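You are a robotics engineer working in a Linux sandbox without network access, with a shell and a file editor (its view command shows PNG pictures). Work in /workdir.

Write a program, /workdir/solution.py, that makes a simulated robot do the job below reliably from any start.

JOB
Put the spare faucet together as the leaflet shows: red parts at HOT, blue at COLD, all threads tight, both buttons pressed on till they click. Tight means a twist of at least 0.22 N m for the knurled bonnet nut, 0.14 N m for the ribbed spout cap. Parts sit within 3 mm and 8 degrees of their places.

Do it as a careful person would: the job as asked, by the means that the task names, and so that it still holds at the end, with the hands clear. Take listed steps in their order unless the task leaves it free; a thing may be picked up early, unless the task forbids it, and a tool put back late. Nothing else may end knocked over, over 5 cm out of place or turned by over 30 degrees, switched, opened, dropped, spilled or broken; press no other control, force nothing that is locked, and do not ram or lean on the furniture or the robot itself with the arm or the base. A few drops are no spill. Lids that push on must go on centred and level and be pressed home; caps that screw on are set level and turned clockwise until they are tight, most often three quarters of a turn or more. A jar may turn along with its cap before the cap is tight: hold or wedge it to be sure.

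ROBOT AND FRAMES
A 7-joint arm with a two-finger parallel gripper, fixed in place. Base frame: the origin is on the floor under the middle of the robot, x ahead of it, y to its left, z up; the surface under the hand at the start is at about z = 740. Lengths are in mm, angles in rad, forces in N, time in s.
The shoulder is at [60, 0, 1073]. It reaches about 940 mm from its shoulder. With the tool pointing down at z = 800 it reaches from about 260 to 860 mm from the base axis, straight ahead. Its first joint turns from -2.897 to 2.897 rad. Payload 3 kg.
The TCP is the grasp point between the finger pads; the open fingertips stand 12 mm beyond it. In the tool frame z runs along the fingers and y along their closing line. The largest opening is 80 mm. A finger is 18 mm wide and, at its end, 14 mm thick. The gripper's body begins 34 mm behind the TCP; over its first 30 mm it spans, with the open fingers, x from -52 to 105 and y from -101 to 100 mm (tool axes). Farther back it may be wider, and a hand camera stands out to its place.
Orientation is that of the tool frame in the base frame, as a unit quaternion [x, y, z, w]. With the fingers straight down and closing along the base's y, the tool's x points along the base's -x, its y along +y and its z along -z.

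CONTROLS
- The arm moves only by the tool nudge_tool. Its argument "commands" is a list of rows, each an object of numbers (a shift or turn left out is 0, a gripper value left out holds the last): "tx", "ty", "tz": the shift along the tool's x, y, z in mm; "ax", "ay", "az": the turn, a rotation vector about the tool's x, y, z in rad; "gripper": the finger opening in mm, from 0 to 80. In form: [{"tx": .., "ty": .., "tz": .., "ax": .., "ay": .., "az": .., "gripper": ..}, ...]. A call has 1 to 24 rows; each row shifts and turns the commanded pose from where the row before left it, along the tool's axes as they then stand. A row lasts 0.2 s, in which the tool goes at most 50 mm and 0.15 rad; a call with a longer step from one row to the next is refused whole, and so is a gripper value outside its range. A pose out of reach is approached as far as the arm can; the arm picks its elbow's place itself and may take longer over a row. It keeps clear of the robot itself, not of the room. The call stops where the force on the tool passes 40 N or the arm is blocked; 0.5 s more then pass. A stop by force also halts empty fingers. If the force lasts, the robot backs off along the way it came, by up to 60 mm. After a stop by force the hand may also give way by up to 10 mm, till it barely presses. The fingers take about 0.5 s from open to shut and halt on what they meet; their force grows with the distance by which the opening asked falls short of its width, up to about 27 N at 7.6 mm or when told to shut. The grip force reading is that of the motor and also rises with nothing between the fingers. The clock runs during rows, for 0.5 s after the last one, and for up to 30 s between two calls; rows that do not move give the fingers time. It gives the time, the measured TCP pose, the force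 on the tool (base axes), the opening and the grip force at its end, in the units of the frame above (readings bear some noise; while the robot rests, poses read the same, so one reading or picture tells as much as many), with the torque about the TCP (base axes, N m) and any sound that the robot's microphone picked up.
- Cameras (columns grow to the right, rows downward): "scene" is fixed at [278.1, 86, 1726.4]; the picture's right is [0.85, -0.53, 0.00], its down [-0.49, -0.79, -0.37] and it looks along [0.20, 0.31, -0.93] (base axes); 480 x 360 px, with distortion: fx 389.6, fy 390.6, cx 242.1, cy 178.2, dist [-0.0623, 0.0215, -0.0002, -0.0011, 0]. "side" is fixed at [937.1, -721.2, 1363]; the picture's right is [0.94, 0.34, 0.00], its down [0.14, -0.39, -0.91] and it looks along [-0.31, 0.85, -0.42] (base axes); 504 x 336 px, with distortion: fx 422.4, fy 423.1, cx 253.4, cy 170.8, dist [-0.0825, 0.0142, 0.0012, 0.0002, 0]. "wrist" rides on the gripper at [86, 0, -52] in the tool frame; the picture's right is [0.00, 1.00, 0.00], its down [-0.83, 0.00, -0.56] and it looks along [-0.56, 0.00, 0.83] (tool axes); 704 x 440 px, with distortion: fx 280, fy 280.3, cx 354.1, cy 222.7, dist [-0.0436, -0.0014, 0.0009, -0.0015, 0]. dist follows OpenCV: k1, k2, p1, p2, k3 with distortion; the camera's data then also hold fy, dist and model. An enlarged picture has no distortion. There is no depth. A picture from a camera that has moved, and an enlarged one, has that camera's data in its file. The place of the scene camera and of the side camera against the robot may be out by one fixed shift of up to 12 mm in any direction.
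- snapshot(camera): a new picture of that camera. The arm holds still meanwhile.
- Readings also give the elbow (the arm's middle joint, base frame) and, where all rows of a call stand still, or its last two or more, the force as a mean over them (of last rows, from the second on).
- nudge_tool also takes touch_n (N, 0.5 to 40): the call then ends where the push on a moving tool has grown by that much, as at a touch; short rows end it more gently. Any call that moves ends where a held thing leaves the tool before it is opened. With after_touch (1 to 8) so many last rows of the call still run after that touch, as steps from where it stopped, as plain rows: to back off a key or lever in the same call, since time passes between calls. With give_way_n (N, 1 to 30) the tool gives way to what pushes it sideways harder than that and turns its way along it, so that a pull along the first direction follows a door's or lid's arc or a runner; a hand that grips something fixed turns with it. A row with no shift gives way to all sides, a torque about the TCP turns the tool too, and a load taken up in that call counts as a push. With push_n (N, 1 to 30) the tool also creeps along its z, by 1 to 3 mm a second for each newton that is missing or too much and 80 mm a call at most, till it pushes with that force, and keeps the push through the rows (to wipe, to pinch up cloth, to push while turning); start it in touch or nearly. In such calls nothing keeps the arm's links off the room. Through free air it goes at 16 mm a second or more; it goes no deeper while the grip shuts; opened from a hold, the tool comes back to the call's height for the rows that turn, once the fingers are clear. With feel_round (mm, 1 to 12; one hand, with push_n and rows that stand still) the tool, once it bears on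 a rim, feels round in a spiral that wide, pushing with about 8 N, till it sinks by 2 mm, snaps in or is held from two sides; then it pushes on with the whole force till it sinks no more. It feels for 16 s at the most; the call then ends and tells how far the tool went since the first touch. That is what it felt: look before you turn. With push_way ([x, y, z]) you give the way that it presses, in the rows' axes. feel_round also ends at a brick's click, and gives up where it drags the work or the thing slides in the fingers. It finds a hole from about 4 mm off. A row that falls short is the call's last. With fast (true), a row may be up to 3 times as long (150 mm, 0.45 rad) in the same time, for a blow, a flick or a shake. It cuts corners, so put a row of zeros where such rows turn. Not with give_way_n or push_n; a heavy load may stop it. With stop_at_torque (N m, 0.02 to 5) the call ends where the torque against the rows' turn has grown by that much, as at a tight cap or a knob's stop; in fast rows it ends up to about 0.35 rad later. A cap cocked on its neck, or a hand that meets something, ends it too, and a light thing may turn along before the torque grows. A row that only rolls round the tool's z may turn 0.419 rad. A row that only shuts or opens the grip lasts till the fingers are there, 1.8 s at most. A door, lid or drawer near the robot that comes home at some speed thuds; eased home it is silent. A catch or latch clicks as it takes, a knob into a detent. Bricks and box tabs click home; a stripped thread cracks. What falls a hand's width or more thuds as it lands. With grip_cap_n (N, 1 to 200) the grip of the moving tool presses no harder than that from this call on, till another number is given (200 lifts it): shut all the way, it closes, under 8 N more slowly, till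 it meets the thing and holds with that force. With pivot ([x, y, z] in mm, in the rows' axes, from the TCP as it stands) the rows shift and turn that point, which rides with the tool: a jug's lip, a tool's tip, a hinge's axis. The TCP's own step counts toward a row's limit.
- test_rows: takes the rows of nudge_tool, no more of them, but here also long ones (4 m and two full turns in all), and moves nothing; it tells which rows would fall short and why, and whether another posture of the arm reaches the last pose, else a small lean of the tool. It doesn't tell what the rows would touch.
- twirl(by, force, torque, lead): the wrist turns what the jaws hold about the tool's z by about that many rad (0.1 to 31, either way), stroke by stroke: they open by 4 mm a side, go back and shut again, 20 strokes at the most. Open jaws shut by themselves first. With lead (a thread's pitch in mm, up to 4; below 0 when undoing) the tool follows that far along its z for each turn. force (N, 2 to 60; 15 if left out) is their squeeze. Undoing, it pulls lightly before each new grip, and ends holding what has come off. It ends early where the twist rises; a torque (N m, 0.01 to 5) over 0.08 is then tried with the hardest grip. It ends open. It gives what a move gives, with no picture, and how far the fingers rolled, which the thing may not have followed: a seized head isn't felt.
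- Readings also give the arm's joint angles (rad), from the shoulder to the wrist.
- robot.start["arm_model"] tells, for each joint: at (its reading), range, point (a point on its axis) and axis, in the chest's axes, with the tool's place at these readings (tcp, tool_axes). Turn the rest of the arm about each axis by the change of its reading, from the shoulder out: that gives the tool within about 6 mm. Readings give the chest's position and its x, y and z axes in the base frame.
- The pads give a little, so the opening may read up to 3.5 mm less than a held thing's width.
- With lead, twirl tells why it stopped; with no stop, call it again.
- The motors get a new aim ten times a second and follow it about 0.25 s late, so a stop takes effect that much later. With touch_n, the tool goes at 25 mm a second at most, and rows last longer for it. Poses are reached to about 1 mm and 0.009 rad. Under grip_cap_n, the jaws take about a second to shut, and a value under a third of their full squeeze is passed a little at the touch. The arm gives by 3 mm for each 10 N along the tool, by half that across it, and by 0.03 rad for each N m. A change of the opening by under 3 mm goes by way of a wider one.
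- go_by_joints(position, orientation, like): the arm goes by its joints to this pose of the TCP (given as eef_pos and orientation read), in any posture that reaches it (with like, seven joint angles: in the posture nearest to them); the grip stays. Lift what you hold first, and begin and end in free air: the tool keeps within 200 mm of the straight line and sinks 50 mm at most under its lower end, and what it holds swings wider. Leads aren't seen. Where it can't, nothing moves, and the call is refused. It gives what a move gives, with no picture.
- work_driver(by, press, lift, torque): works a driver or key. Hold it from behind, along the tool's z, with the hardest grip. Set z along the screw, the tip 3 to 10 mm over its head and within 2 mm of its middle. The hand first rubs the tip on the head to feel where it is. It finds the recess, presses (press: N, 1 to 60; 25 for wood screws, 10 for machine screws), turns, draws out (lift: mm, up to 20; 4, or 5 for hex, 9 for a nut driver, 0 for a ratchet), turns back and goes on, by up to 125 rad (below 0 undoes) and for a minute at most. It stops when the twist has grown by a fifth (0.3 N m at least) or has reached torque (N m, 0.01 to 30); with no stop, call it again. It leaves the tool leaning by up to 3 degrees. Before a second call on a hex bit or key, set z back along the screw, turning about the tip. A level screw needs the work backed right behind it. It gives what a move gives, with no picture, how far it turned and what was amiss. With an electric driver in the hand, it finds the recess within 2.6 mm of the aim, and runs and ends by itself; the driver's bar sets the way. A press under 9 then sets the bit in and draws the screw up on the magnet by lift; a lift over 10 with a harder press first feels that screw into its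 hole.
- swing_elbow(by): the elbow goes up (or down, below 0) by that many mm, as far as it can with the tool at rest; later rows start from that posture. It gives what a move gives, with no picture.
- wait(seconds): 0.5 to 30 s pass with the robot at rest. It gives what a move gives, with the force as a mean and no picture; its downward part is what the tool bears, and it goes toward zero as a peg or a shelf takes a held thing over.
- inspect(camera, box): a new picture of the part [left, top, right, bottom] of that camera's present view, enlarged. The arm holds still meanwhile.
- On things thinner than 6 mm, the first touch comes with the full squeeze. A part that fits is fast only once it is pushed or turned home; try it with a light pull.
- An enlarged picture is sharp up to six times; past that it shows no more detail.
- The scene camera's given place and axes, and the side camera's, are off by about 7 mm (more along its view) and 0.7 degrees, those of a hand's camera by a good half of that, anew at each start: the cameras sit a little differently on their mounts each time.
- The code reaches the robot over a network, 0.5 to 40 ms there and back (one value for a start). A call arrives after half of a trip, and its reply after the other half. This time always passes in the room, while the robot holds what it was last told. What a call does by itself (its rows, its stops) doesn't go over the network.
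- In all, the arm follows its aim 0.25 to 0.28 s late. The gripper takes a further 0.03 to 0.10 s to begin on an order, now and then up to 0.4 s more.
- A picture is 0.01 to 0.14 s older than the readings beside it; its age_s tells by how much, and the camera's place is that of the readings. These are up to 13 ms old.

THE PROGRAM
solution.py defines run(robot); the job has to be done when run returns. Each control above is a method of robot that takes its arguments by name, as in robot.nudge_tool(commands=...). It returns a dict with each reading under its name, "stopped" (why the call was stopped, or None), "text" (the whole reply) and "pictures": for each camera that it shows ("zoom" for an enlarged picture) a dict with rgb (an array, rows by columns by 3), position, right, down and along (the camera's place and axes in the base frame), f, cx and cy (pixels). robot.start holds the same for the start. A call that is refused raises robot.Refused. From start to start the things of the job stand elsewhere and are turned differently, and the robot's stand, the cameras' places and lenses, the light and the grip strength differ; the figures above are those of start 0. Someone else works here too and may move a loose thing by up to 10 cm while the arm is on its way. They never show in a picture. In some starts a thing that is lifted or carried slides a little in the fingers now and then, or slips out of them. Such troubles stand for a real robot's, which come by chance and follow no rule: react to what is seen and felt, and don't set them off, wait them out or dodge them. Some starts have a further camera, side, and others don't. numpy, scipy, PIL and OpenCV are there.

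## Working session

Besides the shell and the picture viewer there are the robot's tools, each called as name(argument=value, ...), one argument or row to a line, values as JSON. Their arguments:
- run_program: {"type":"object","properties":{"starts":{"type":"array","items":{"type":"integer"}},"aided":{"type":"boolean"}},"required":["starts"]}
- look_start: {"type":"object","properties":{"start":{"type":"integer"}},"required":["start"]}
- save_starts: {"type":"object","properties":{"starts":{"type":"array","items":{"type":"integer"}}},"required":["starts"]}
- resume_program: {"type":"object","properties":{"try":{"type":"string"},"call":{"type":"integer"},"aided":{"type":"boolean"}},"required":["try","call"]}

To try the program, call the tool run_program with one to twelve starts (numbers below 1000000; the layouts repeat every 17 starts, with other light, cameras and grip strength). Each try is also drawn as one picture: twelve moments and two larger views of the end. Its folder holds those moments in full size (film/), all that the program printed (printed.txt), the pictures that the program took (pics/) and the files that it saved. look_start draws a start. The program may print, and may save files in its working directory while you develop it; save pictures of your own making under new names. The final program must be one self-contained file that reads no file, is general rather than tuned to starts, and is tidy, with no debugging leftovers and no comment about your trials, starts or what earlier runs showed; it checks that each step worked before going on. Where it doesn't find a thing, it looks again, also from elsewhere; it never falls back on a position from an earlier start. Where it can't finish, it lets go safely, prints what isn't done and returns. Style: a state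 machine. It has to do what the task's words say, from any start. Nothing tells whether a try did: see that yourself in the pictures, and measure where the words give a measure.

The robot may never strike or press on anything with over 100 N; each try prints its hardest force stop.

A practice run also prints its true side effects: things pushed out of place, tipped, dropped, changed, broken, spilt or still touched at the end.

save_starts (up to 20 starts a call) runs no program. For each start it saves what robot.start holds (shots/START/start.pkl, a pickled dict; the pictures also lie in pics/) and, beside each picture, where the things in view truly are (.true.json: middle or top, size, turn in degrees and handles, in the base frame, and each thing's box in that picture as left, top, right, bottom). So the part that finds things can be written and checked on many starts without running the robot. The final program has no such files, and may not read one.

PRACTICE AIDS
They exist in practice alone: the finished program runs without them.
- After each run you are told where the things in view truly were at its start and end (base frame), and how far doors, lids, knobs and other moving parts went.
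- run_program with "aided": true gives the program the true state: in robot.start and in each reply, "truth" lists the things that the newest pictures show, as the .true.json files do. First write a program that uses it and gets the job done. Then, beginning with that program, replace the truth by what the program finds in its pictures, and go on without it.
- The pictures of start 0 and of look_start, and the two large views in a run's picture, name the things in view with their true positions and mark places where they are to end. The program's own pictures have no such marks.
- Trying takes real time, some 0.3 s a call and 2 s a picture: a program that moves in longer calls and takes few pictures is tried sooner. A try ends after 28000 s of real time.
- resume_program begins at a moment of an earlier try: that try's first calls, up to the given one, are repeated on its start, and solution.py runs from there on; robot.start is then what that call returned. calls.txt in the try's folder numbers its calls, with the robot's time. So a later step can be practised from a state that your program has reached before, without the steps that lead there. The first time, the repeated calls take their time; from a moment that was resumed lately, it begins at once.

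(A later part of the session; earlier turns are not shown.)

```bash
            return self.arm.look(carry(frame, (20, 0, 20)), 48)
        return self.arm.look(carry(frame, kind.shape.middle), kind.shape.size + 8)

    def look_in_hand(self):
        """Sees whether the part has slid in the fingers, and by how much."""
        kind, grip = self.part.kind, self.grip
        if self.arm.gap < 2:
            raise Trouble(f"the {kind.name} has slipped out of the fingers")
        view = self.look_at(kind, self.arm.tool @ grip.held)
        before = view.tool @ grip.held
        self.part.frame = find_in_hand(view, kind, before, self.bench.things())
        grip.held = inverse(view.tool) @ self.part.frame
        return np.linalg.norm(carry(self.part.frame, kind.shape.hull) - carry(before, kind.shape.hull), axis=1).max()

    def let_go(self, distance):
        self.arm.grip(self.arm.gap + 9)
        self.holding = False
        self.bench.go(backed(self.arm.aim, 8), backed(self.arm.aim, distance), step=20, settle=1)

    def park(self):
        """Sets the held part down in the open, as upright as the hand can."""
        bench, part = self.bench, self.part
        self.look_in_hand()
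        goal = Planner(bench, part).parking(self.grip)[0]
        if goal is None:
            raise Trouble(f"there is no free place for the {part.kind.name}")
        tool = raised(self.grip.tool_at(goal), TABLE - bench.floor)
        bench.travel(backed(tool, HOVER), self.load)
        bench.go(raised(tool, 15), step=15)
        self.arm.move(tool, step=2, touch_n=3)
        self.let_go(HOVER)
        part.frame = goal
        if part.tilt < 0.6:
            upright = swing(goal[:3, :3] @ part.kind.up, UP) @ pose(turn=goal[:3, :3])
            part.frame = laid(part.kind.shape, upright, np.array([*part.middle[:2], bench.floor]))
        bench.loose.append(part)
        bench.take_stock(bench.look_round(part.middle, 260, 60 + part.kind.shape.size, 0.25), self.wanted)
        return State.CHOOSE

    # ---- putting it on

    def carry(self):
        self.goal = Planner(self.bench, self.part).seating(self.grip, self.seat)[0]
        if self.goal is None or lean_of(self.grip.tool_at(self.goal)) > 0.7:
            return State.PARK
        self.bench.travel(self.tool_over(self.kind.meets + 30), self.load)
        self.bench.go(self.tool_over(self.kind.meets + 12), step=10)
        return State.CARRY if self.look_in_hand() > 4 else State.INSERT

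    def tool_over(self, height):
        """The tool pose that has the held part on its post's axis at this height."""
        return self.grip.tool_at(raised(self.goal, height))

    @property
    def depth(self):
        """The height of the held part's underside over the table."""
        return (self.arm.tool @ self.grip.held)[2, 3] - self.bench.floor

    def insert(self):
        arm, kind = self.arm, self.kind
        self.bench.go(self.tool_over(kind.meets + 4), step=5)
        arm.trim(self.tool_over(kind.meets + 4), within=0.35)
        arm.move(self.tool_over(max(kind.lands, kind.entered - 8) - 2), step=2.5, touch_n=6)
        if self.depth > kind.entered:
            down = [float(v) for v in -arm.tool[2, :3]]
            arm.nudge([{}] * 3, push_n=8, feel_round=3, push_way=down)
            arm.move(raised(arm.aim, kind.lands - 2 - self.depth), step=2.5, touch_n=6)
        if self.depth > kind.entered:
            self.bench.go(raised(arm.aim, kind.meets + 30 - self.depth), step=10)
            print(f"INSERT: the {kind.name} did not go on")
            return State.CARRY if self.tries[State.INSERT] % 2 and self.look_in_hand() > 0 else State.PARK
        self.let_go(45)
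        return State.CHECK

    def height_seen(self):
        """The height at which a new picture shows this step's part on its post, or None."""
        kind, others = self.kind, self.bench.things()
        frame = raised(self.goal, kind.lands)
        views = [self.look_at(kind, frame)]
        frame = swept(views, kind, frame, np.arange(kind.home - kind.lands - 1, 14, 0.5)[:, None] * UP, others).frame
        frame = fit(views, kind.shape, frame, (0.05, 0.05, 3, 0, 0, 0.05 * (kind.ways < 24)), 1.2, others,
                    axes=pose(frame[:3, 3]))
        self.part.frame, self.part.score = frame, likeness(views, kind.shape, frame, others)
        return frame[2, 3] - self.bench.floor

    def check(self):
        self.height_seen()
        if self.kind in TIGHT:
            return State.SCREW
        return State.PRESS if self.kind in BUTTONS.values() else State.NEXT_STEP

    def screw(self):
        """Turns the nut or cap down, stroke by stroke, then tightens it slowly against the torque reading."""
        bench, arm, kind = self.bench, self.arm, self.kind
        hold, foot = kind.holds[0], self.seat[:3, 3] * (1, 1, 0) + TABLE * UP

        def tool(twist, height):
            return tool_pose(foot + (height + hold.at[2] + PAD_MIDDLE) * UP, bearing(foot) + twist)

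        def turn(angle, step, torque):
            row = {"az": step, "tz": step * THREAD_LEAD / (2 * np.pi)}
            stopped = arm.nudge([row] * int(angle / step), stop_at_torque=torque)
            arm.grip(hold.width + 9)
            if stopped and "torque" not in stopped:
                raise Trouble(f"the {kind.name} could not be turned ({stopped})")
            return bool(stopped)

        def take(height):
            back = attitude(tool(first, height))[1] - attitude(arm.aim)[1]
            count = int(np.ceil(abs(back) / 0.4))
            arm.nudge([{"az": float(-back / count)} for _ in range(count)])
            bench.go(tool(first, height), step=10)
            arm.trim(tool(first, height))
            arm.grip(0)
            if abs(arm.gap + 1 - hold.width) > 3.5:
                raise Trouble(f"the {kind.name} is not on its post")

        twists = np.arange(*TWIST_RANGE, 0.15)[1:]
        clear = [in_reach(at) and bench.room.clearance([at], hold.width + 9, bench.things()) > 1
                 for at in (tool(twist, kind.home) for twist in twists)]
        last, first = twists[blobs_of(np.array([clear]))[0][[0, -1], 1]]
        bench.travel(tool(first, kind.lands + 45), gap=hold.width + 9)
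        height = kind.lands
        for _ in range(int(40 / (first - last))):
            take(height)
            if turn(first - last, 0.3, 0.11) and height < kind.home + 2.2:
                break
            height = max(height - (first - twist_of(arm.tool)) * THREAD_LEAD / (2 * np.pi), kind.home)
        reached = 0.0
        for torque in (0.3, 0.3, 0.26, 0.235, TIGHT[kind] + 0.02):
            if reached <= torque:
                take(kind.home)
                reached = max(reached, torque * turn(0.73, 0.03, torque))
        bench.go(backed(arm.aim, 45), step=20, settle=1)
        self.height_seen()
        if reached < TIGHT[kind]:
            self.faults.append(f"the {kind.name} on the {POSTS[self.steps[0][1]]} post is not tight")
        return State.NEXT_STEP

    def press(self):
        """Presses the button on with the shut fingertips till it clicks."""
        bench, arm, kind = self.bench, self.arm, self.kind
        top = self.seat[:3, 3] * (1, 1, 0) + (TABLE + kind.home + 14 + FINGERTIP) * UP
        tools = [tool_pose(top, bearing(top) + twist) for twist in np.arange(*TWIST_RANGE, 0.25)]
        tool = best_of([(bench.turning(tool), tool) for tool in tools if in_reach(tool)],
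                       lambda tool: bench.room.clearance([raised(tool, 8)], 0, bench.things()))
        bench.travel(raised(tool, 35), gap=0)
        arm.sounds.clear()
        for force in (25, 34):
            bench.go(raised(tool, 7), step=10)
            arm.trim(raised(tool, 7))
            arm.move(raised(tool, -14), step=1, touch_n=force)
            if arm.sounds:
                break
        bench.go(raised(tool, 35), step=10)
        arm.grip(40)
        self.height_seen()
        if not arm.sounds:
            self.faults.append(f"the {kind.name} did not click")
        return State.NEXT_STEP

    def next_step(self):
        bench = self.bench
        if self.kind is BONNET_NUT:
            stem = raised(self.post(self.steps[0][1]), CARTRIDGES[RED].home)
            views = bench.look_round(carry(stem, STEM.middle), 135, 18, 0.5)
            self.stems[self.steps[0][1]] = heading(quarter_turn(views, STEM, stem, ())[:3, 0]) - bench.ahead
        bench.fitted.append(Part(self.kind, raised(self.goal, self.kind.home)))
        self.steps.pop(0)
        self.tries.clear()
        return State.CHOOSE if self.steps else State.AIM_SPOUT

    def aim_spout(self):
        return State.WITHDRAW

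    # ---- when something goes wrong, and at the end

    def recover(self):
        return State.WITHDRAW

    def withdraw(self):
        self.arm.move(backed(self.arm.aim, 80))
        return State.DONE


def run(robot):
    Job(robot).run()
EOF
python3 - <<'EOF'
exec(open('/workdir/dev/ed.py').read())
between(40,'def in_reach','\n\ndef vantage','''def in_reach(tool, slack=0):
    """Whether the arm can take a pose; slack (1 or -1) widens or narrows the limits a little."""
    stretch = np.linalg.norm(wrist_of(tool)[:3, 3] - SHOULDER)
    return (STRETCH_RANGE[0] - 8 * slack < stretch < STRETCH_RANGE[1] + min(4 * slack, 15 * slack)
            and TWIST_RANGE[0] - 0.15 * slack < twist_of(tool) < TWIST_RANGE[1] + 0.15 * slack)
''')
sub(40,'(243.0, 700.0)','(243.0, 714.0)')
sub(40,'''        view.told = tool @ CAMERA_MOUNT
''','''        view.tool, view.told = tool, tool @ CAMERA_MOUNT
''')
sub(30,'self.camera, self.screens = camera, []','self.camera, self.tool, self.screens = camera, None, []')
sub(30,'ANYHOW = (5, 5, 5, 0.2, 0.2, 0.2)\n','ANYHOW = (5, 5, 5, 0.2, 0.2, 0.2)\nJUST_TAKEN = (0.15, 0.3, 0.1, 0.003, 0.006, 0.01)\nSLID = (0.3, 0.1, 1.0, 0.003, 0.05, 0.01)\nSURE = 0.42\n')
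sub(60,'''    def gap_to(''','''    def stands(self, floor):
        return self.tilt < 0.05 and abs(self.frame[2, 3] - floor) < 1

    def near(self, other):
        return np.linalg.norm(self.middle - other.middle) < 11

    def gap_to(''')
sub(60,'def find_rest(','''def find_again(views, part, floor, others, shifted=False):
    """A part as close pictures show it near its last place; shifted: it keeps its turn and height."""
    kind = part.kind
    if not views:
        return Part(kind, part.frame, 0.0)
    frame = swept(views, kind, part.frame, patch(9.0, 0.7), others).frame
    for reach in (2.0, 1.0):
        frame = fit(views, kind.shape, frame, ON_TABLE if shifted or len(views) < 2 else ANYHOW, reach, others)
    return Part(kind, frame, likeness(views, kind.shape, frame, others))


def find_in_hand(view, kind, frame, others):
    """The pose of a held part that should be at this pose, but may have slid or swung between the pads."""
    pads = backed(view.tool, -PAD_MIDDLE)
    shifts = patch(9.0, 0.7, pads[:3, [0, 2]].T)
    tries = [swept([view], kind, turned(frame, pads[:3, 3], angle * pads[:3, 1]), shifts, others)
             for angle in np.arange(-0.48, 0.5, 0.08)]
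    starts = [frame, *(part.frame for part in sorted(tries, key=lambda part: -part.score)[:2])]
    fits = [fit([view], kind.shape, start, SLID, 1.5, others, axes=pads, prior=frame) for start in starts]
    shares = [edge_share(view, kind.shape, at, others) or 0.0 for at in (frame, *fits)]
    shares[0] += 0.1
    if max(shares) < 0.3:
        raise Trouble(f"the {kind.name} cannot be made out between the fingers")
    return (frame, *fits)[np.argmax(shares)]


def find_rest(''')
EOF
cat >> dev/wrap.py <<'EOF'
def _f(fr): return f"{fr[:3,3]} yaw{np.degrees(heading(fr[:3,0])):.1f} tilt{np.degrees(angle_between(fr[:3,2],UP)):.1f}"
def _state(name):
    m = getattr(Job, name)
    def w(self):
        L(f"{name.upper()} {self.steps[0][0].name if self.steps else ''} call{_CALLS[0]}"); t = _time.process_time(); _JOB[:] = [self]
        if name in ('choose', 'search', 'plan', 'aim_spout'): _save(self)
        s = m(self); p = self.part
        if name in ('calibrate', 'search', 'park'):
            L('  body', _f(self.bench.body), 'err', self.arm.camera.error[:3, 3], 'clutter', len(self.bench.room.clutter), 'leaflets', len(self.bench.leaflets), 'rest', len(self.bench.rest))
            for q in self.bench.loose: L('   stock', q.kind.name, _f(q.frame), f'{q.score:.2f}')
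        if name in ('locate', 'check', 'screw', 'press'): L('  => part', p.kind.name, _f(p.frame), f'h{p.frame[2,3]-self.bench.floor:.1f} score {p.score:.2f}')
        if name in ('plan', 'grasp', 'carry') and self.grip: L('  => held', self.grip.held[:3, 3], self.grip.held[:3, 2], self.grip.opening, 'parks' * self.parks)
        if name == 'next_step' and len(self.steps) in (10, 11): L('  => stems', {k: round(np.degrees(v + self.bench.ahead) % 90, 1) for k, v in self.stems.items()})
        if _time.process_time() - t > 3: L(f'  cpu {_time.process_time() - t:.0f}')
        return s
    setattr(Job, name, w)
_JOB = []; _CALLS = [0]
for _s in State:
    if _s is not State.DONE: _state(_s.name.lower())
_KINDS = {k.name: k for k, _ in LEAFLET}
def _save(j):
    b = j.bench; P = lambda ps: [(p.kind.name, p.frame, p.score) for p in ps]; B = lambda ts: [([(q.bounds, q.frame) for q in s.pieces], f) for s, f in ts]
    _pk.dump(dict(body=b.body, low=b.chart.low, high=b.chart.high, leaflets=B(b.leaflets), furniture=B(b.room.furniture), clutter=B(b.room.clutter), rest=[f for _, f in b.rest], loose=P(b.loose), fitted=P(b.fitted), mistakes=P(b.mistakes), left=len(j.steps), hot=j.hot_side, stems=j.stems, error=j.arm.camera.error, cast=j.arm.camera.cast, aim=j.arm.aim, lens={k: (np.zeros((440, 704, 0)) if k == 'rgb' else v) for k, v in j.arm.lens.items()}, lost=j.lost_at, part=b.loose.index(j.part) if j.part in b.loose else None, reply={k: j.arm.reply[k] for k in ('eef_pos', 'orientation', 'finger_gap', 'time')}), open(f's{_CALLS[0]:04d}.pkl', 'wb'))
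def _restore(robot, d):
    robot.start.setdefault('pictures', {}); robot.start['pictures'] = {'wrist': d['lens']}
    j = Job(robot); b = j.bench; P = lambda ps: [Part(_KINDS[n], f, s) for n, f, s in ps]; B = lambda ts: [(Shape(*[Block(*q, frame=g) for q, g in s]), f) for s, f in ts]
    b.body = d['body']; b.chart = Chart.__new__(Chart); b.chart.low, b.chart.high, b.chart.body = d['low'], d['high'], d['body']
    b.leaflets, b.room.furniture, b.room.clutter = B(d['leaflets']), B(d['furniture']), B(d['clutter']); b.rest = [(SPOUT_REST, f) for f in d['rest']]
    b.loose, b.fitted, b.mistakes = P(d['loose']), P(d['fitted']), P(d['mistakes']); j.steps = LEAFLET[16 - d['left']:]; j.hot_side, j.stems, j.views = d['hot'], d['stems'], None
    j.arm.camera.error, j.arm.camera.cast, j.arm.aim, j.lost_at = d['error'], d['cast'], d['aim'], d['lost']; j.part = None if d['part'] is None else b.loose[d['part']]
    return j
_fa = find_again
def find_again(views, part, *a, **k):
    r = _fa(views, part, *a, **k); L('  again', part.kind.name, r.middle - part.middle, f'{r.score:.2f}'); _note(views, part.kind, r.frame); return r
def _note(views, kind, frame):
    for v in views: _NOTES[v.number] = (kind.name, frame)
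    _pk.dump(_NOTES, open('notes.pkl', 'wb'))
_NOTES = {}
_fh = find_in_hand
def find_in_hand(view, kind, frame, others):
    _note([view], kind, frame); r = _fh(view, kind, frame, others); T = inverse(view.tool)
    L('  inhand', (T @ r)[:3, 3] - (T @ frame)[:3, 3], turn_of(T @ r @ inverse(T @ frame)), f'{edge_share(view, kind.shape, frame, others) or 0:.2f} -> {edge_share(view, kind.shape, r, others) or 0:.2f}'); _note([view], kind, r); return r
_la = Job.look_at
def _l(self, kind, frame, *a):
    v = _la(self, kind, frame, *a); _note([v], kind, frame); return v
Job.look_at = _l
class _R:
    def __init__(s, r): s._r = r; s.start = dict(r.start); s.Refused = r.Refused
    def __getattr__(s, n):
        f = getattr(s._r, n)
        def g(**k): _CALLS[0] += 1; return f(**k)
        return g
_print = print
def print(*a, **k):
    _print(*a, **k)
    if 'file' not in k: L('!!', *a)
_run2 = run
def run(robot): _run2(_R(robot))
EOF
dev/build.sh dev/wrap.py; python3 -m pyflakes solution.py 2>/dev/null | head
cat > dev/t12.py <<'EOF'
exec(open('/workdir/dev/lib.py').read())
class Rb: pass
for i in map(int,sys.argv[1:]):
    vs=load(RUNS[i]); sv,cv=split(i,vs); r=Rb(); r.start=pickle.load(open(f'shots/{i}/start.pkl','rb')); j=Job(r); b=j.bench; b.body=body_of(RUNS[i]); b.draw_chart(sv); t0=time.time()
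    b.take_stock(sv[1:],j.wanted); T=truth_of(i); o=f'{i} {time.time()-t0:.0f}s n{len(b.loose)} rest{len(b.rest)} cl{len(b.room.clutter)} lf{len(b.leaflets)}:'
    for p in b.loose:
        e=min(np.linalg.norm(p.middle-t['centre']) for t in T if KN.get(t['name'],SWING_SPOUT) is p.kind); t0=time.time()
        post=[w for k,w in LEAFLET if k is p.kind][0]; pl=Planner(b,p); g=pl.to_fit(j.post(post)@spin(np.pi)); park=g is None; g=g or pl.to_park(); dt=time.time()-t0
        l=lean_of(g.tool_at(p.frame)) if g else 9; room=pl.room_to_take(g) if g else 0
        if e>2 or p.score<.5 or park or l>.25 or room<3 or dt>3: o+=f" [{p.kind.name} e{e:.0f} s{p.score:.2f} lean{l:.2f} room{room:.1f} {dt:.0f}s"+(' PARK %.1f %.1f'%pl.righting(g)[1:] if park and g else '')+']'
    print(o,flush=True)
EOF
python3 dev/t12.py 0 1 3 4 5 6 7 > /tmp/a.txt 2>&1 & python3 dev/t12.py 8 9 10 11 12 13 14 15; wait; cat /tmp/a.txt
```

```text
2058 solution.py
8 256s n15 rest1 cl11 lf3: [rubber seat e1 s0.88 lean0.00 room10.0 30s PARK 0.0 0.0] [rubber seat e1 s0.85 lean0.00 room10.0 35s PARK 0.0 0.0] [nylon ring e1 s0.76 lean0.00 room10.0 30s PARK 0.0 0.0] [bonnet nut e1 s0.70 lean0.00 room10.0 35s PARK 0.0 0.0] [red cartridge e1 s0.68 lean0.00 room10.0 52s PARK 0.0 0.0] [bonnet nut e1 s0.64 lean9.00 room0.0 4s] [blue cartridge e1 s0.63 lean9.00 room0.0 2s] [chrome bell e1 s0.63 lean0.00 room10.0 51s PARK 0.0 0.0] [spout cap e719 s0.59 lean9.00 room0.0 0s] [acrylic knob e1 s0.50 lean0.21 room2.0 3s]
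Still running in the background as job /tmp/bash_jobs.1000/bfabc6d829fc (pid 2837).
```

```bash
kill -- -$(cat /tmp/bash_jobs.1000/bfabc6d829fc/pid) 2>/dev/null; cat /tmp/bash_jobs.1000/bfabc6d829fc/stdout | tail -80; cd /workdir; wc -l src/*.py dev/*.py; ls runs
```

```text
2058 solution.py
8 256s n15 rest1 cl11 lf3: [rubber seat e1 s0.88 lean0.00 room10.0 30s PARK 0.0 0.0] [rubber seat e1 s0.85 lean0.00 room10.0 35s PARK 0.0 0.0] [nylon ring e1 s0.76 lean0.00 room10.0 30s PARK 0.0 0.0] [bonnet nut e1 s0.70 lean0.00 room10.0 35s PARK 0.0 0.0] [red cartridge e1 s0.68 lean0.00 room10.0 52s PARK 0.0 0.0] [bonnet nut e1 s0.64 lean9.00 room0.0 4s] [blue cartridge e1 s0.63 lean9.00 room0.0 2s] [chrome bell e1 s0.63 lean0.00 room10.0 51s PARK 0.0 0.0] [spout cap e719 s0.59 lean9.00 room0.0 0s] [acrylic knob e1 s0.50 lean0.21 room2.0 3s]
    95 src/10_core.py
   147 src/20_shapes.py
   120 src/25_parts.py
   264 src/30_view.py
   195 src/40_arm.py
   138 src/50_room.py
   296 src/60_find.py
   292 src/65_bench.py
   423 src/70_job.py
    56 dev/base.py
    19 dev/e1.py
    53 dev/e2.py
    28 dev/e2lib.py
    10 dev/e3.py
     6 dev/ed.py
    51 dev/lib.py
    37 dev/m1.py
    23 dev/m2.py
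    19 dev/m3.py
    10 dev/m4.py
    58 dev/meas.py
    15 dev/mont.py
     6 dev/t1.py
    15 dev/t10.py
    13 dev/t11.py
    11 dev/t12.py
    29 dev/t2.py
     7 dev/t3.py
    18 dev/t4.py
    22 dev/t5.py
     8 dev/t6.py
    11 dev/t7.py
    12 dev/t8.py
    42 dev/t9.py
    13 dev/tab.py
    88 dev/wrap.py
  2650 total
003_start0
004_start0
005_start0
006_start0
007_start0
008_start0
009_start0
010_start0
011_start0
012_start0
012_start1
012_start6
012_start7
013_start10
013_start11
013_start12
013_start13
013_start14
013_start15
013_start2
013_start3
013_start4
013_start5
013_start8
013_start9
```

```bash
cd /workdir; cat src/10_core.py src/20_shapes.py src/25_parts.py
```

```text
from collections import Counter
from dataclasses import dataclass
from enum import Enum, auto
from functools import cached_property, lru_cache

import numpy as np
import cv2
from scipy.optimize import least_squares
from scipy.spatial.transform import Rotation

# ------------------------------------------------------------------ geometry
# Lengths are in mm, angles in rad; a pose is a 4 x 4 matrix.

UP = np.array([0.0, 0.0, 1.0])


def unit(v):
    v = np.asarray(v, float)
    return v / (np.linalg.norm(v, axis=-1, keepdims=True) + 1e-12)


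def pose(at=(0, 0, 0), turn=(0, 0, 0)):
    """A pose from a place and a rotation vector or matrix."""
    out = np.eye(4)
    turn = np.asarray(turn, float)
    out[:3, :3] = turn if turn.ndim == 2 else cv2.Rodrigues(turn)[0]
    out[:3, 3] = at
    return out


def inverse(frame):
    return pose(-frame[:3, :3].T @ frame[:3, 3], frame[:3, :3].T)


def carry(frame, points):
    return np.asarray(points, float) @ frame[:3, :3].T + frame[:3, 3]


def turn_of(frame):
    return Rotation.from_matrix(frame[:3, :3]).as_rotvec()


def spin(angle):
    return pose(turn=(0, 0, angle))


def raised(frame, height):
    return pose(UP * height) @ frame


def turned(frame, about, turn):
    """A pose after a turn (a rotation vector) about a point."""
    return pose(about, turn) @ pose(-np.asarray(about)) @ frame


def heading(v):
    return float(np.arctan2(v[1], v[0]))


def level(angle):
    return np.array([np.cos(angle), np.sin(angle), 0.0])


def wrap(angle, period=2 * np.pi):
    return (angle + period / 2) % period - period / 2


def angle_between(a, b):
    return float(np.arctan2(np.linalg.norm(np.cross(a, b)), np.dot(a, b)))


def swing(a, b):
    """The shortest rotation that takes direction a to direction b."""
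    return pose(turn=unit(np.cross(a, b)) * angle_between(a, b))


def spaced(low, high, gap):
    """Values from low to high, at most gap apart."""
    return np.linspace(low, high, max(2, int(np.ceil((high - low) / gap)) + 1))


def lattice(xs, ys, zs):
    """Every point with one value from each list, indexed as the lists are."""
    return np.stack(np.meshgrid(xs, ys, zs, indexing="ij"), -1).astype(float)


def ring_of(radius, gap):
    """Unit vectors round the z axis, about gap apart at this radius."""
    angles = np.linspace(0, 2 * np.pi, max(6, 2 * int(np.pi * radius / gap)), endpoint=False)
    return np.stack([np.cos(angles), np.sin(angles), 0 * angles], 1)


def joined(groups):
    """Stacks a list of equally long tuples of arrays, column by column."""
    return [np.concatenate(column) for column in zip(*groups)]


# -------------------------------------------------------------------- shapes

GREEN, WHITE, BLACK, RED, BLUE, BRASS, WOOD, OTHER, UNSEEN = range(9)
NO_POINTS = np.zeros((0, 3))


class Drum:
    """A cylinder or tube round its z axis; rims are the (radius, z) of the circles that show."""

    def __init__(self, radius, low, high, tint=OTHER, rims=(), bore=0.0, sides=True, frame=None):
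        self.radius, self.low, self.high, self.tint = radius, low, high, tint
        self.rims, self.bore, self.sides = rims, bore, sides
        self.grain = 5.0
        self.frame = pose() if frame is None else frame

    def distance(self, points):
        out = np.hypot(points[..., 0], points[..., 1])
        across = np.maximum(out - self.radius, self.bore - out) if self.bore else out - self.radius
        along = np.maximum(self.low - points[..., 2], points[..., 2] - self.high)
        return (np.hypot(np.maximum(across, 0), np.maximum(along, 0))
                + np.minimum(np.maximum(across, along), 0))

    def edges(self, eye, gap):
        """Points and tangents of the rims, and of the outline as seen from eye."""
        lines = [(NO_POINTS, NO_POINTS)]
        for radius, z in self.rims:
            spokes = ring_of(radius, gap)
            lines.append((spokes * radius + UP * z, spokes[:, [1, 0, 2]] * [-1, 1, 0]))
        away = np.hypot(eye[0], eye[1])
        if self.sides and away > 1.5 * self.radius:
            slant = away / np.linalg.norm(eye)
            heights = spaced(self.low + 1, self.high - 1, gap / max(slant, 0.1))[:, None] * UP
            for side in (-1, 1):
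                spoke = level(heading(eye) + side * np.arccos(self.radius / away))
                lines.append((heights + spoke * self.radius, 0 * heights + UP))
        return joined(lines)

    def skin(self, gap, inset=0.0):
        """Points and normals all over the outside."""
        spokes = ring_of(self.radius, gap)
        bands = [(spokes * self.radius + UP * z, spokes)
                 for z in spaced(self.low + inset, self.high - inset, gap)]
        for radius in spaced(self.bore + inset, self.radius - inset, gap):
            spokes = ring_of(radius, gap)
            bands.append((spokes * radius + UP * self.low, 0 * spokes - UP))
            bands.append((spokes * radius + UP * self.high, 0 * spokes + UP))
        return joined(bands)


class Block:
    """A box between the given bounds."""

    def __init__(self, xs, ys, zs, tint=OTHER, lines=False, frame=None):
        self.bounds = np.sort(np.array([xs, ys, zs], float))
        self.tint, self.lines = tint, lines
        self.grain = np.ptp(self.bounds, axis=1).max() / 10
        self.frame = pose() if frame is None else frame

    def distance(self, points):
        out = np.maximum(self.bounds[:, 0] - points, points - self.bounds[:, 1])
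        return np.linalg.norm(np.maximum(out, 0), axis=-1) + np.minimum(out.max(-1), 0)

    def edges(self, eye, gap):
        lines = [(NO_POINTS, NO_POINTS)]
        for axis in range(3) if self.lines else ():
            points = lattice(*[spaced(low + 1, high - 1, gap) if k == axis else (low, high)
                               for k, (low, high) in enumerate(self.bounds)]).reshape(-1, 3)
            lines.append((points, 0 * points + np.eye(3)[axis]))
        return joined(lines)

    def skin(self, gap, inset=0.0):
        faces = []
        for axis in range(3):
            for sign, end in zip((-1, 1), self.bounds[axis]):
                points = lattice(*[[end] if k == axis else spaced(low + inset, high - inset, gap)
                                   for k, (low, high) in enumerate(self.bounds)]).reshape(-1, 3)
                faces.append((points, 0 * points + sign * np.eye(3)[axis]))
        return joined(faces)


class Shape:
    """A rigid thing made of drums and blocks; loops are further edges that show, as closed polygons."""

    def __init__(self, *pieces, loops=()):
        self.pieces, self.loops = pieces, loops
        self.into = [inverse(piece.frame) for piece in pieces]
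        self.hulls = [carry(piece.frame, piece.skin(piece.grain)[0]) for piece in pieces]
        self.hull = np.concatenate(self.hulls)
        self.middle = (self.hull.min(0) + self.hull.max(0)) / 2
        self.size = np.linalg.norm(self.hull - self.middle, axis=1).max()

    def gather(self, sample):
        return joined([(carry(piece.frame, points), ways @ piece.frame[:3, :3].T)
                       for piece in self.pieces for points, ways in [sample(piece)]])

    def distance(self, points):
        return np.min([piece.distance(carry(into, points))
                       for piece, into in zip(self.pieces, self.into)], axis=0)

    def edges(self, eye, gap):
        def sample(piece):
            return piece.edges(carry(inverse(piece.frame), eye), gap)
        sides = [(loop, np.roll(loop, -1, 0) - loop) for loop in self.loops]
        return joined([self.gather(sample), *((start + side / 2, unit(side)) for start, side in sides)])

    def hides(self, points, eye):
        """Which of the points cannot be seen from eye because this shape is in the way."""
        ways = unit(eye - points)
        nearest = np.maximum(((self.middle - points) * ways).sum(1), 0)
        near = np.linalg.norm(points + ways * nearest[:, None] - self.middle, axis=1) < self.size
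        hidden = np.zeros(len(points), bool)
        if near.any():
            steps = np.r_[0.7, 1.5, 2.5, np.arange(4, 2 * self.size + 4, max(2.0, self.size / 15))]
            steps = steps + np.maximum(nearest[near, None] - self.size, 0)
            path = points[near, None] + ways[near, None] * steps[..., None]
            hidden[near] = self.distance(path).min(1) < -0.55
        return hidden

    @cached_property
    def skin(self):
        return self.gather(lambda piece: piece.skin(4.0))[0]

    @cached_property
    def spots(self):
        """Surface points with their normals and tints."""
        gap = float(np.clip(self.size / 6, 2.0, 4.0))
        return joined([(carry(piece.frame, points), normals @ piece.frame[:3, :3].T,
                        np.full(len(points), piece.tint))
                       for piece in self.pieces for points, normals in [piece.skin(gap, 1.4)]])


def square(side, z):
    steps = np.linspace(-side / 2, side / 2, 8, endpoint=False)
    return np.concatenate([carry(spin(k * np.pi / 2), lattice([side / 2], steps, [z])[0, :, 0]) for k in range(4)])


def lobes(count, inner, outer, z):
    angles = np.linspace(0, 2 * np.pi, 12 * count, endpoint=False)
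    radii = inner + (outer - inner) * np.sin(count * angles / 2) ** 2
    return np.stack([radii * np.cos(angles), radii * np.sin(angles), z + 0 * angles], 1)


def pipe(start, end, radius, tint, sides=True):
    way = np.subtract(end, start)
    return Drum(radius, 0, np.linalg.norm(way), tint, sides=sides, frame=pose(start) @ swing(UP, way))


# ------------------------------------------------------------------- the kit
# A part's origin is the middle of its underside. The faucet's origin is on the table
# under the middle post, with x away from the labels and y along the row of posts.

VALVE_SPAN = 101.6
VALVE_TOP = 65.3
DOT_AHEAD, DOT_HEIGHT = 36.0, 29.8

SEAT = Shape(Drum(8.7, 0, 10, BLACK, [(8.5, 0.3), (8.5, 9.7), (4.0, 10)], bore=4.0))
NUT = Shape(Drum(17.7, 0, 14, BRASS, [(17.7, 0.3), (17.4, 13.6), (7.0, 14)], bore=7.0))
BELL = Shape(Drum(22.5, 3, 29, WHITE, bore=7.3),
             Drum(21.2, 29, 31.3, WHITE, [(21.2, 31.3), (7.3, 33)], bore=7.3, sides=False),
             Drum(24.0, 0, 3, OTHER, [(23.9, 0.3)], bore=20.5, sides=False))
KNOB = Shape(Drum(19.5, 15, 21.5, WHITE, [(19.3, 21.3), (9.8, 21.3)], bore=9.5),
             Drum(21.5, 0, 15, WHITE, bore=4.6, sides=False),
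             loops=[square(8.7, 15.0), square(8.7, 1.0), lobes(8, 20.8, 22.8, 8.0)])
STEM = Shape(Block((-4, 4), (-4, 4), (23.5, 38.7), WHITE, lines=True), Drum(3.0, 38.7, 46.5, WHITE, sides=False))
DIVERTER = Shape(Drum(6.0, 0, 8.5, BRASS, [(5.7, 0.3), (5.8, 8.2)]),
                 Drum(4.0, 8.5, 15.5, BRASS),
                 Drum(6.0, 15.5, 30, BRASS, [(5.8, 15.8), (5.7, 29.7)]))
RING = Shape(Drum(17.0, 0, 9, WHITE, [(16.8, 0.3), (16.8, 8.6), (12.6, 8.6), (12.5, 0.3)], bore=12.4))
CAP = Shape(Drum(16.9, 0, 19.5, WHITE, [(16.7, 0.3)]),
            Drum(15.9, 19.5, 21.5, WHITE, [(15.9, 21.3)], sides=False))

ELBOW = [np.array([137.8 + 14 * np.sin(a), 0, 42.5 + 14 * np.cos(a)]) for a in np.linspace(-0.34, np.pi / 2, 5)]
TUBE_START, TUBE_END = np.array([16.0, 0, 14.5]), ELBOW[0]
SPOUT = Shape(Drum(17.0, 0, 30, WHITE, [(16.85, 0.0), (16.85, 29.7), (12.2, 29.7)], bore=12.2),
              pipe(TUBE_START, TUBE_END, 8.6, WHITE),
              *(pipe(start, end, 8.6, WHITE) for start, end in zip(ELBOW, ELBOW[1:])),
              Drum(10.7, 30.8, 44.5, WHITE, [(10.4, 31.1), (10.4, 44.2)], frame=pose((151.8, 0, 0))))


def cartridge_shape(tint):
    return Shape(Drum(8.7, 0, 11, tint, [(8.4, 0.4)]),
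                 Drum(12.5, 11, 14, tint, [(12.3, 11.2), (12.3, 13.8)], sides=False),
                 Drum(6.5, 14, 23.5, tint, [(6.3, 23.3)]),
                 Drum(4.6, 23.5, 39, WHITE, sides=False),
                 Drum(3.0, 39, 46.5, WHITE, [(2.7, 46.0)]))


def button_shape(tint):
    return Shape(Drum(9.0, 0, 13.5, tint, [(8.7, 0.4), (8.7, 13.2)]))


def valve_pieces(side):
    post = Drum(13.5, 44, VALVE_TOP, BRASS, [(13.4, VALVE_TOP - 0.1), (9.2, VALVE_TOP - 0.7)],
                bore=9.1, frame=pose((0, side * VALVE_SPAN, 0)))
    dot = Drum(6.5, DOT_HEIGHT - 0.3, DOT_HEIGHT, OTHER, [(6.55, DOT_HEIGHT)], sides=False,
               frame=pose((-DOT_AHEAD, side * VALVE_SPAN, 0)))
    deck_end = Drum(27.0, 29, 44, WHITE, sides=False, frame=pose((0, side * 104.0, 0)))
    return post, dot, deck_end


BODY = Shape(Block((-45.2, 40), (-135, 135), (0, 29.3), WOOD),
             Block((-27, 27), (-118, 118), (29, 44), WHITE),
             Drum(12.0, 44, 82.5, BRASS),
             Drum(10.0, 82.5, 91.5, BRASS, [(9.85, 91.2), (6.35, 90.6)], bore=6.4),
             *valve_pieces(-1), *valve_pieces(1))

SPOUT_REST = Shape(Block((-20, 20), (-92, 98), (0, 9), WOOD, lines=True),
                   Drum(11.2, 9, 24.3, WOOD, [(10.7, 24.0)], frame=pose((0, 75.6, 0))),
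                   Block((-11.9, 11.9), (-85.8, -66.4), (9, 40.3), WOOD, lines=True))


@dataclass(eq=False)
class Hold:
    """A round stretch of a part that the pads can take, and how far beyond the TCP it then lies."""
    at: tuple
    depth: float
    width: float
    axis: tuple = (0, 0, 1)


@dataclass(eq=False)
class Kind:
    """A sort of part. Heights of its underside over the table: where it first meets the faucet,
    where it has surely entered, where it lands when let go, and where it is home.
    ways: in how many turns about its axis it may go on."""
    name: str
    shape: Shape
    tint: int
    holds: list
    meets: float
    entered: float
    lands: float
    home: float
    ways: int = 24
    either_way_up: bool = False
    up: tuple = (0, 0, 1)

    @cached_property
    def tilts(self):
        """The angles from upright at which a round part can lie still."""
        angles = np.radians(np.arange(-2, 183, 2))
        heights = np.array([((self.shape.middle - self.shape.hull) @ level(a)[[1, 2, 0]]).max() for a in angles])
        still = angles[1:-1][(heights[1:-1] < heights[:-2]) & (heights[1:-1] < heights[2:])]
        return still[still < 2] if self.either_way_up else still


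def waist(height, depth, width):
    return [Hold((0, 0, height), depth, width)]


RUBBER_SEAT = Kind("rubber seat", SEAT, BLACK, waist(7.5, 9, 17.4), 65.3, 64, 44, 44, either_way_up=True)
BONNET_NUT = Kind("bonnet nut", NUT, BRASS, waist(8.5, 6.5, 35.6), 101, 65, 63, 59)
CHROME_BELL = Kind("chrome bell", BELL, WHITE, waist(23, 7, 45), 101, 48, 44.3, 44.3)
ACRYLIC_KNOB = Kind("acrylic knob", KNOB, WHITE, waist(9, 6, 44), 101, 81, 78.2, 78.2, ways=4)
BRASS_DIVERTER = Kind("diverter", DIVERTER, BRASS, waist(25, 7, 12), 91.5, 77, 68, 68)
NYLON_RING = Kind("nylon ring", RING, WHITE, waist(5.7, 8.3, 34), 98, 56, 44, 44, either_way_up=True)
SPOUT_CAP = Kind("spout cap", CAP, WHITE, waist(12.5, 5.5, 34), 98, 90, 88.2, 84.5)
SWING_SPOUT = Kind("spout", SPOUT, WHITE,
                   [Hold((78, 0, 36.3), 3.2, 18, unit(TUBE_END - TUBE_START)), Hold((151.8, 0, 34), 6, 22)],
                   98, 55, 50.5, 50.5, ways=1, up=(-0.21, 0, 0.978))
COLOURS = {RED: "red", BLUE: "blue"}
CARTRIDGES = {tint: Kind(f"{name} cartridge", cartridge_shape(tint), tint, waist(20, 8, 13), 65.3, 57, 54.2, 54.2)
              for tint, name in COLOURS.items()}
BUTTONS = {tint: Kind(f"{name} button", button_shape(tint), tint, waist(10, 8, 18), 101, 98, 95.8, 94)
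           for tint, name in COLOURS.items()}
```

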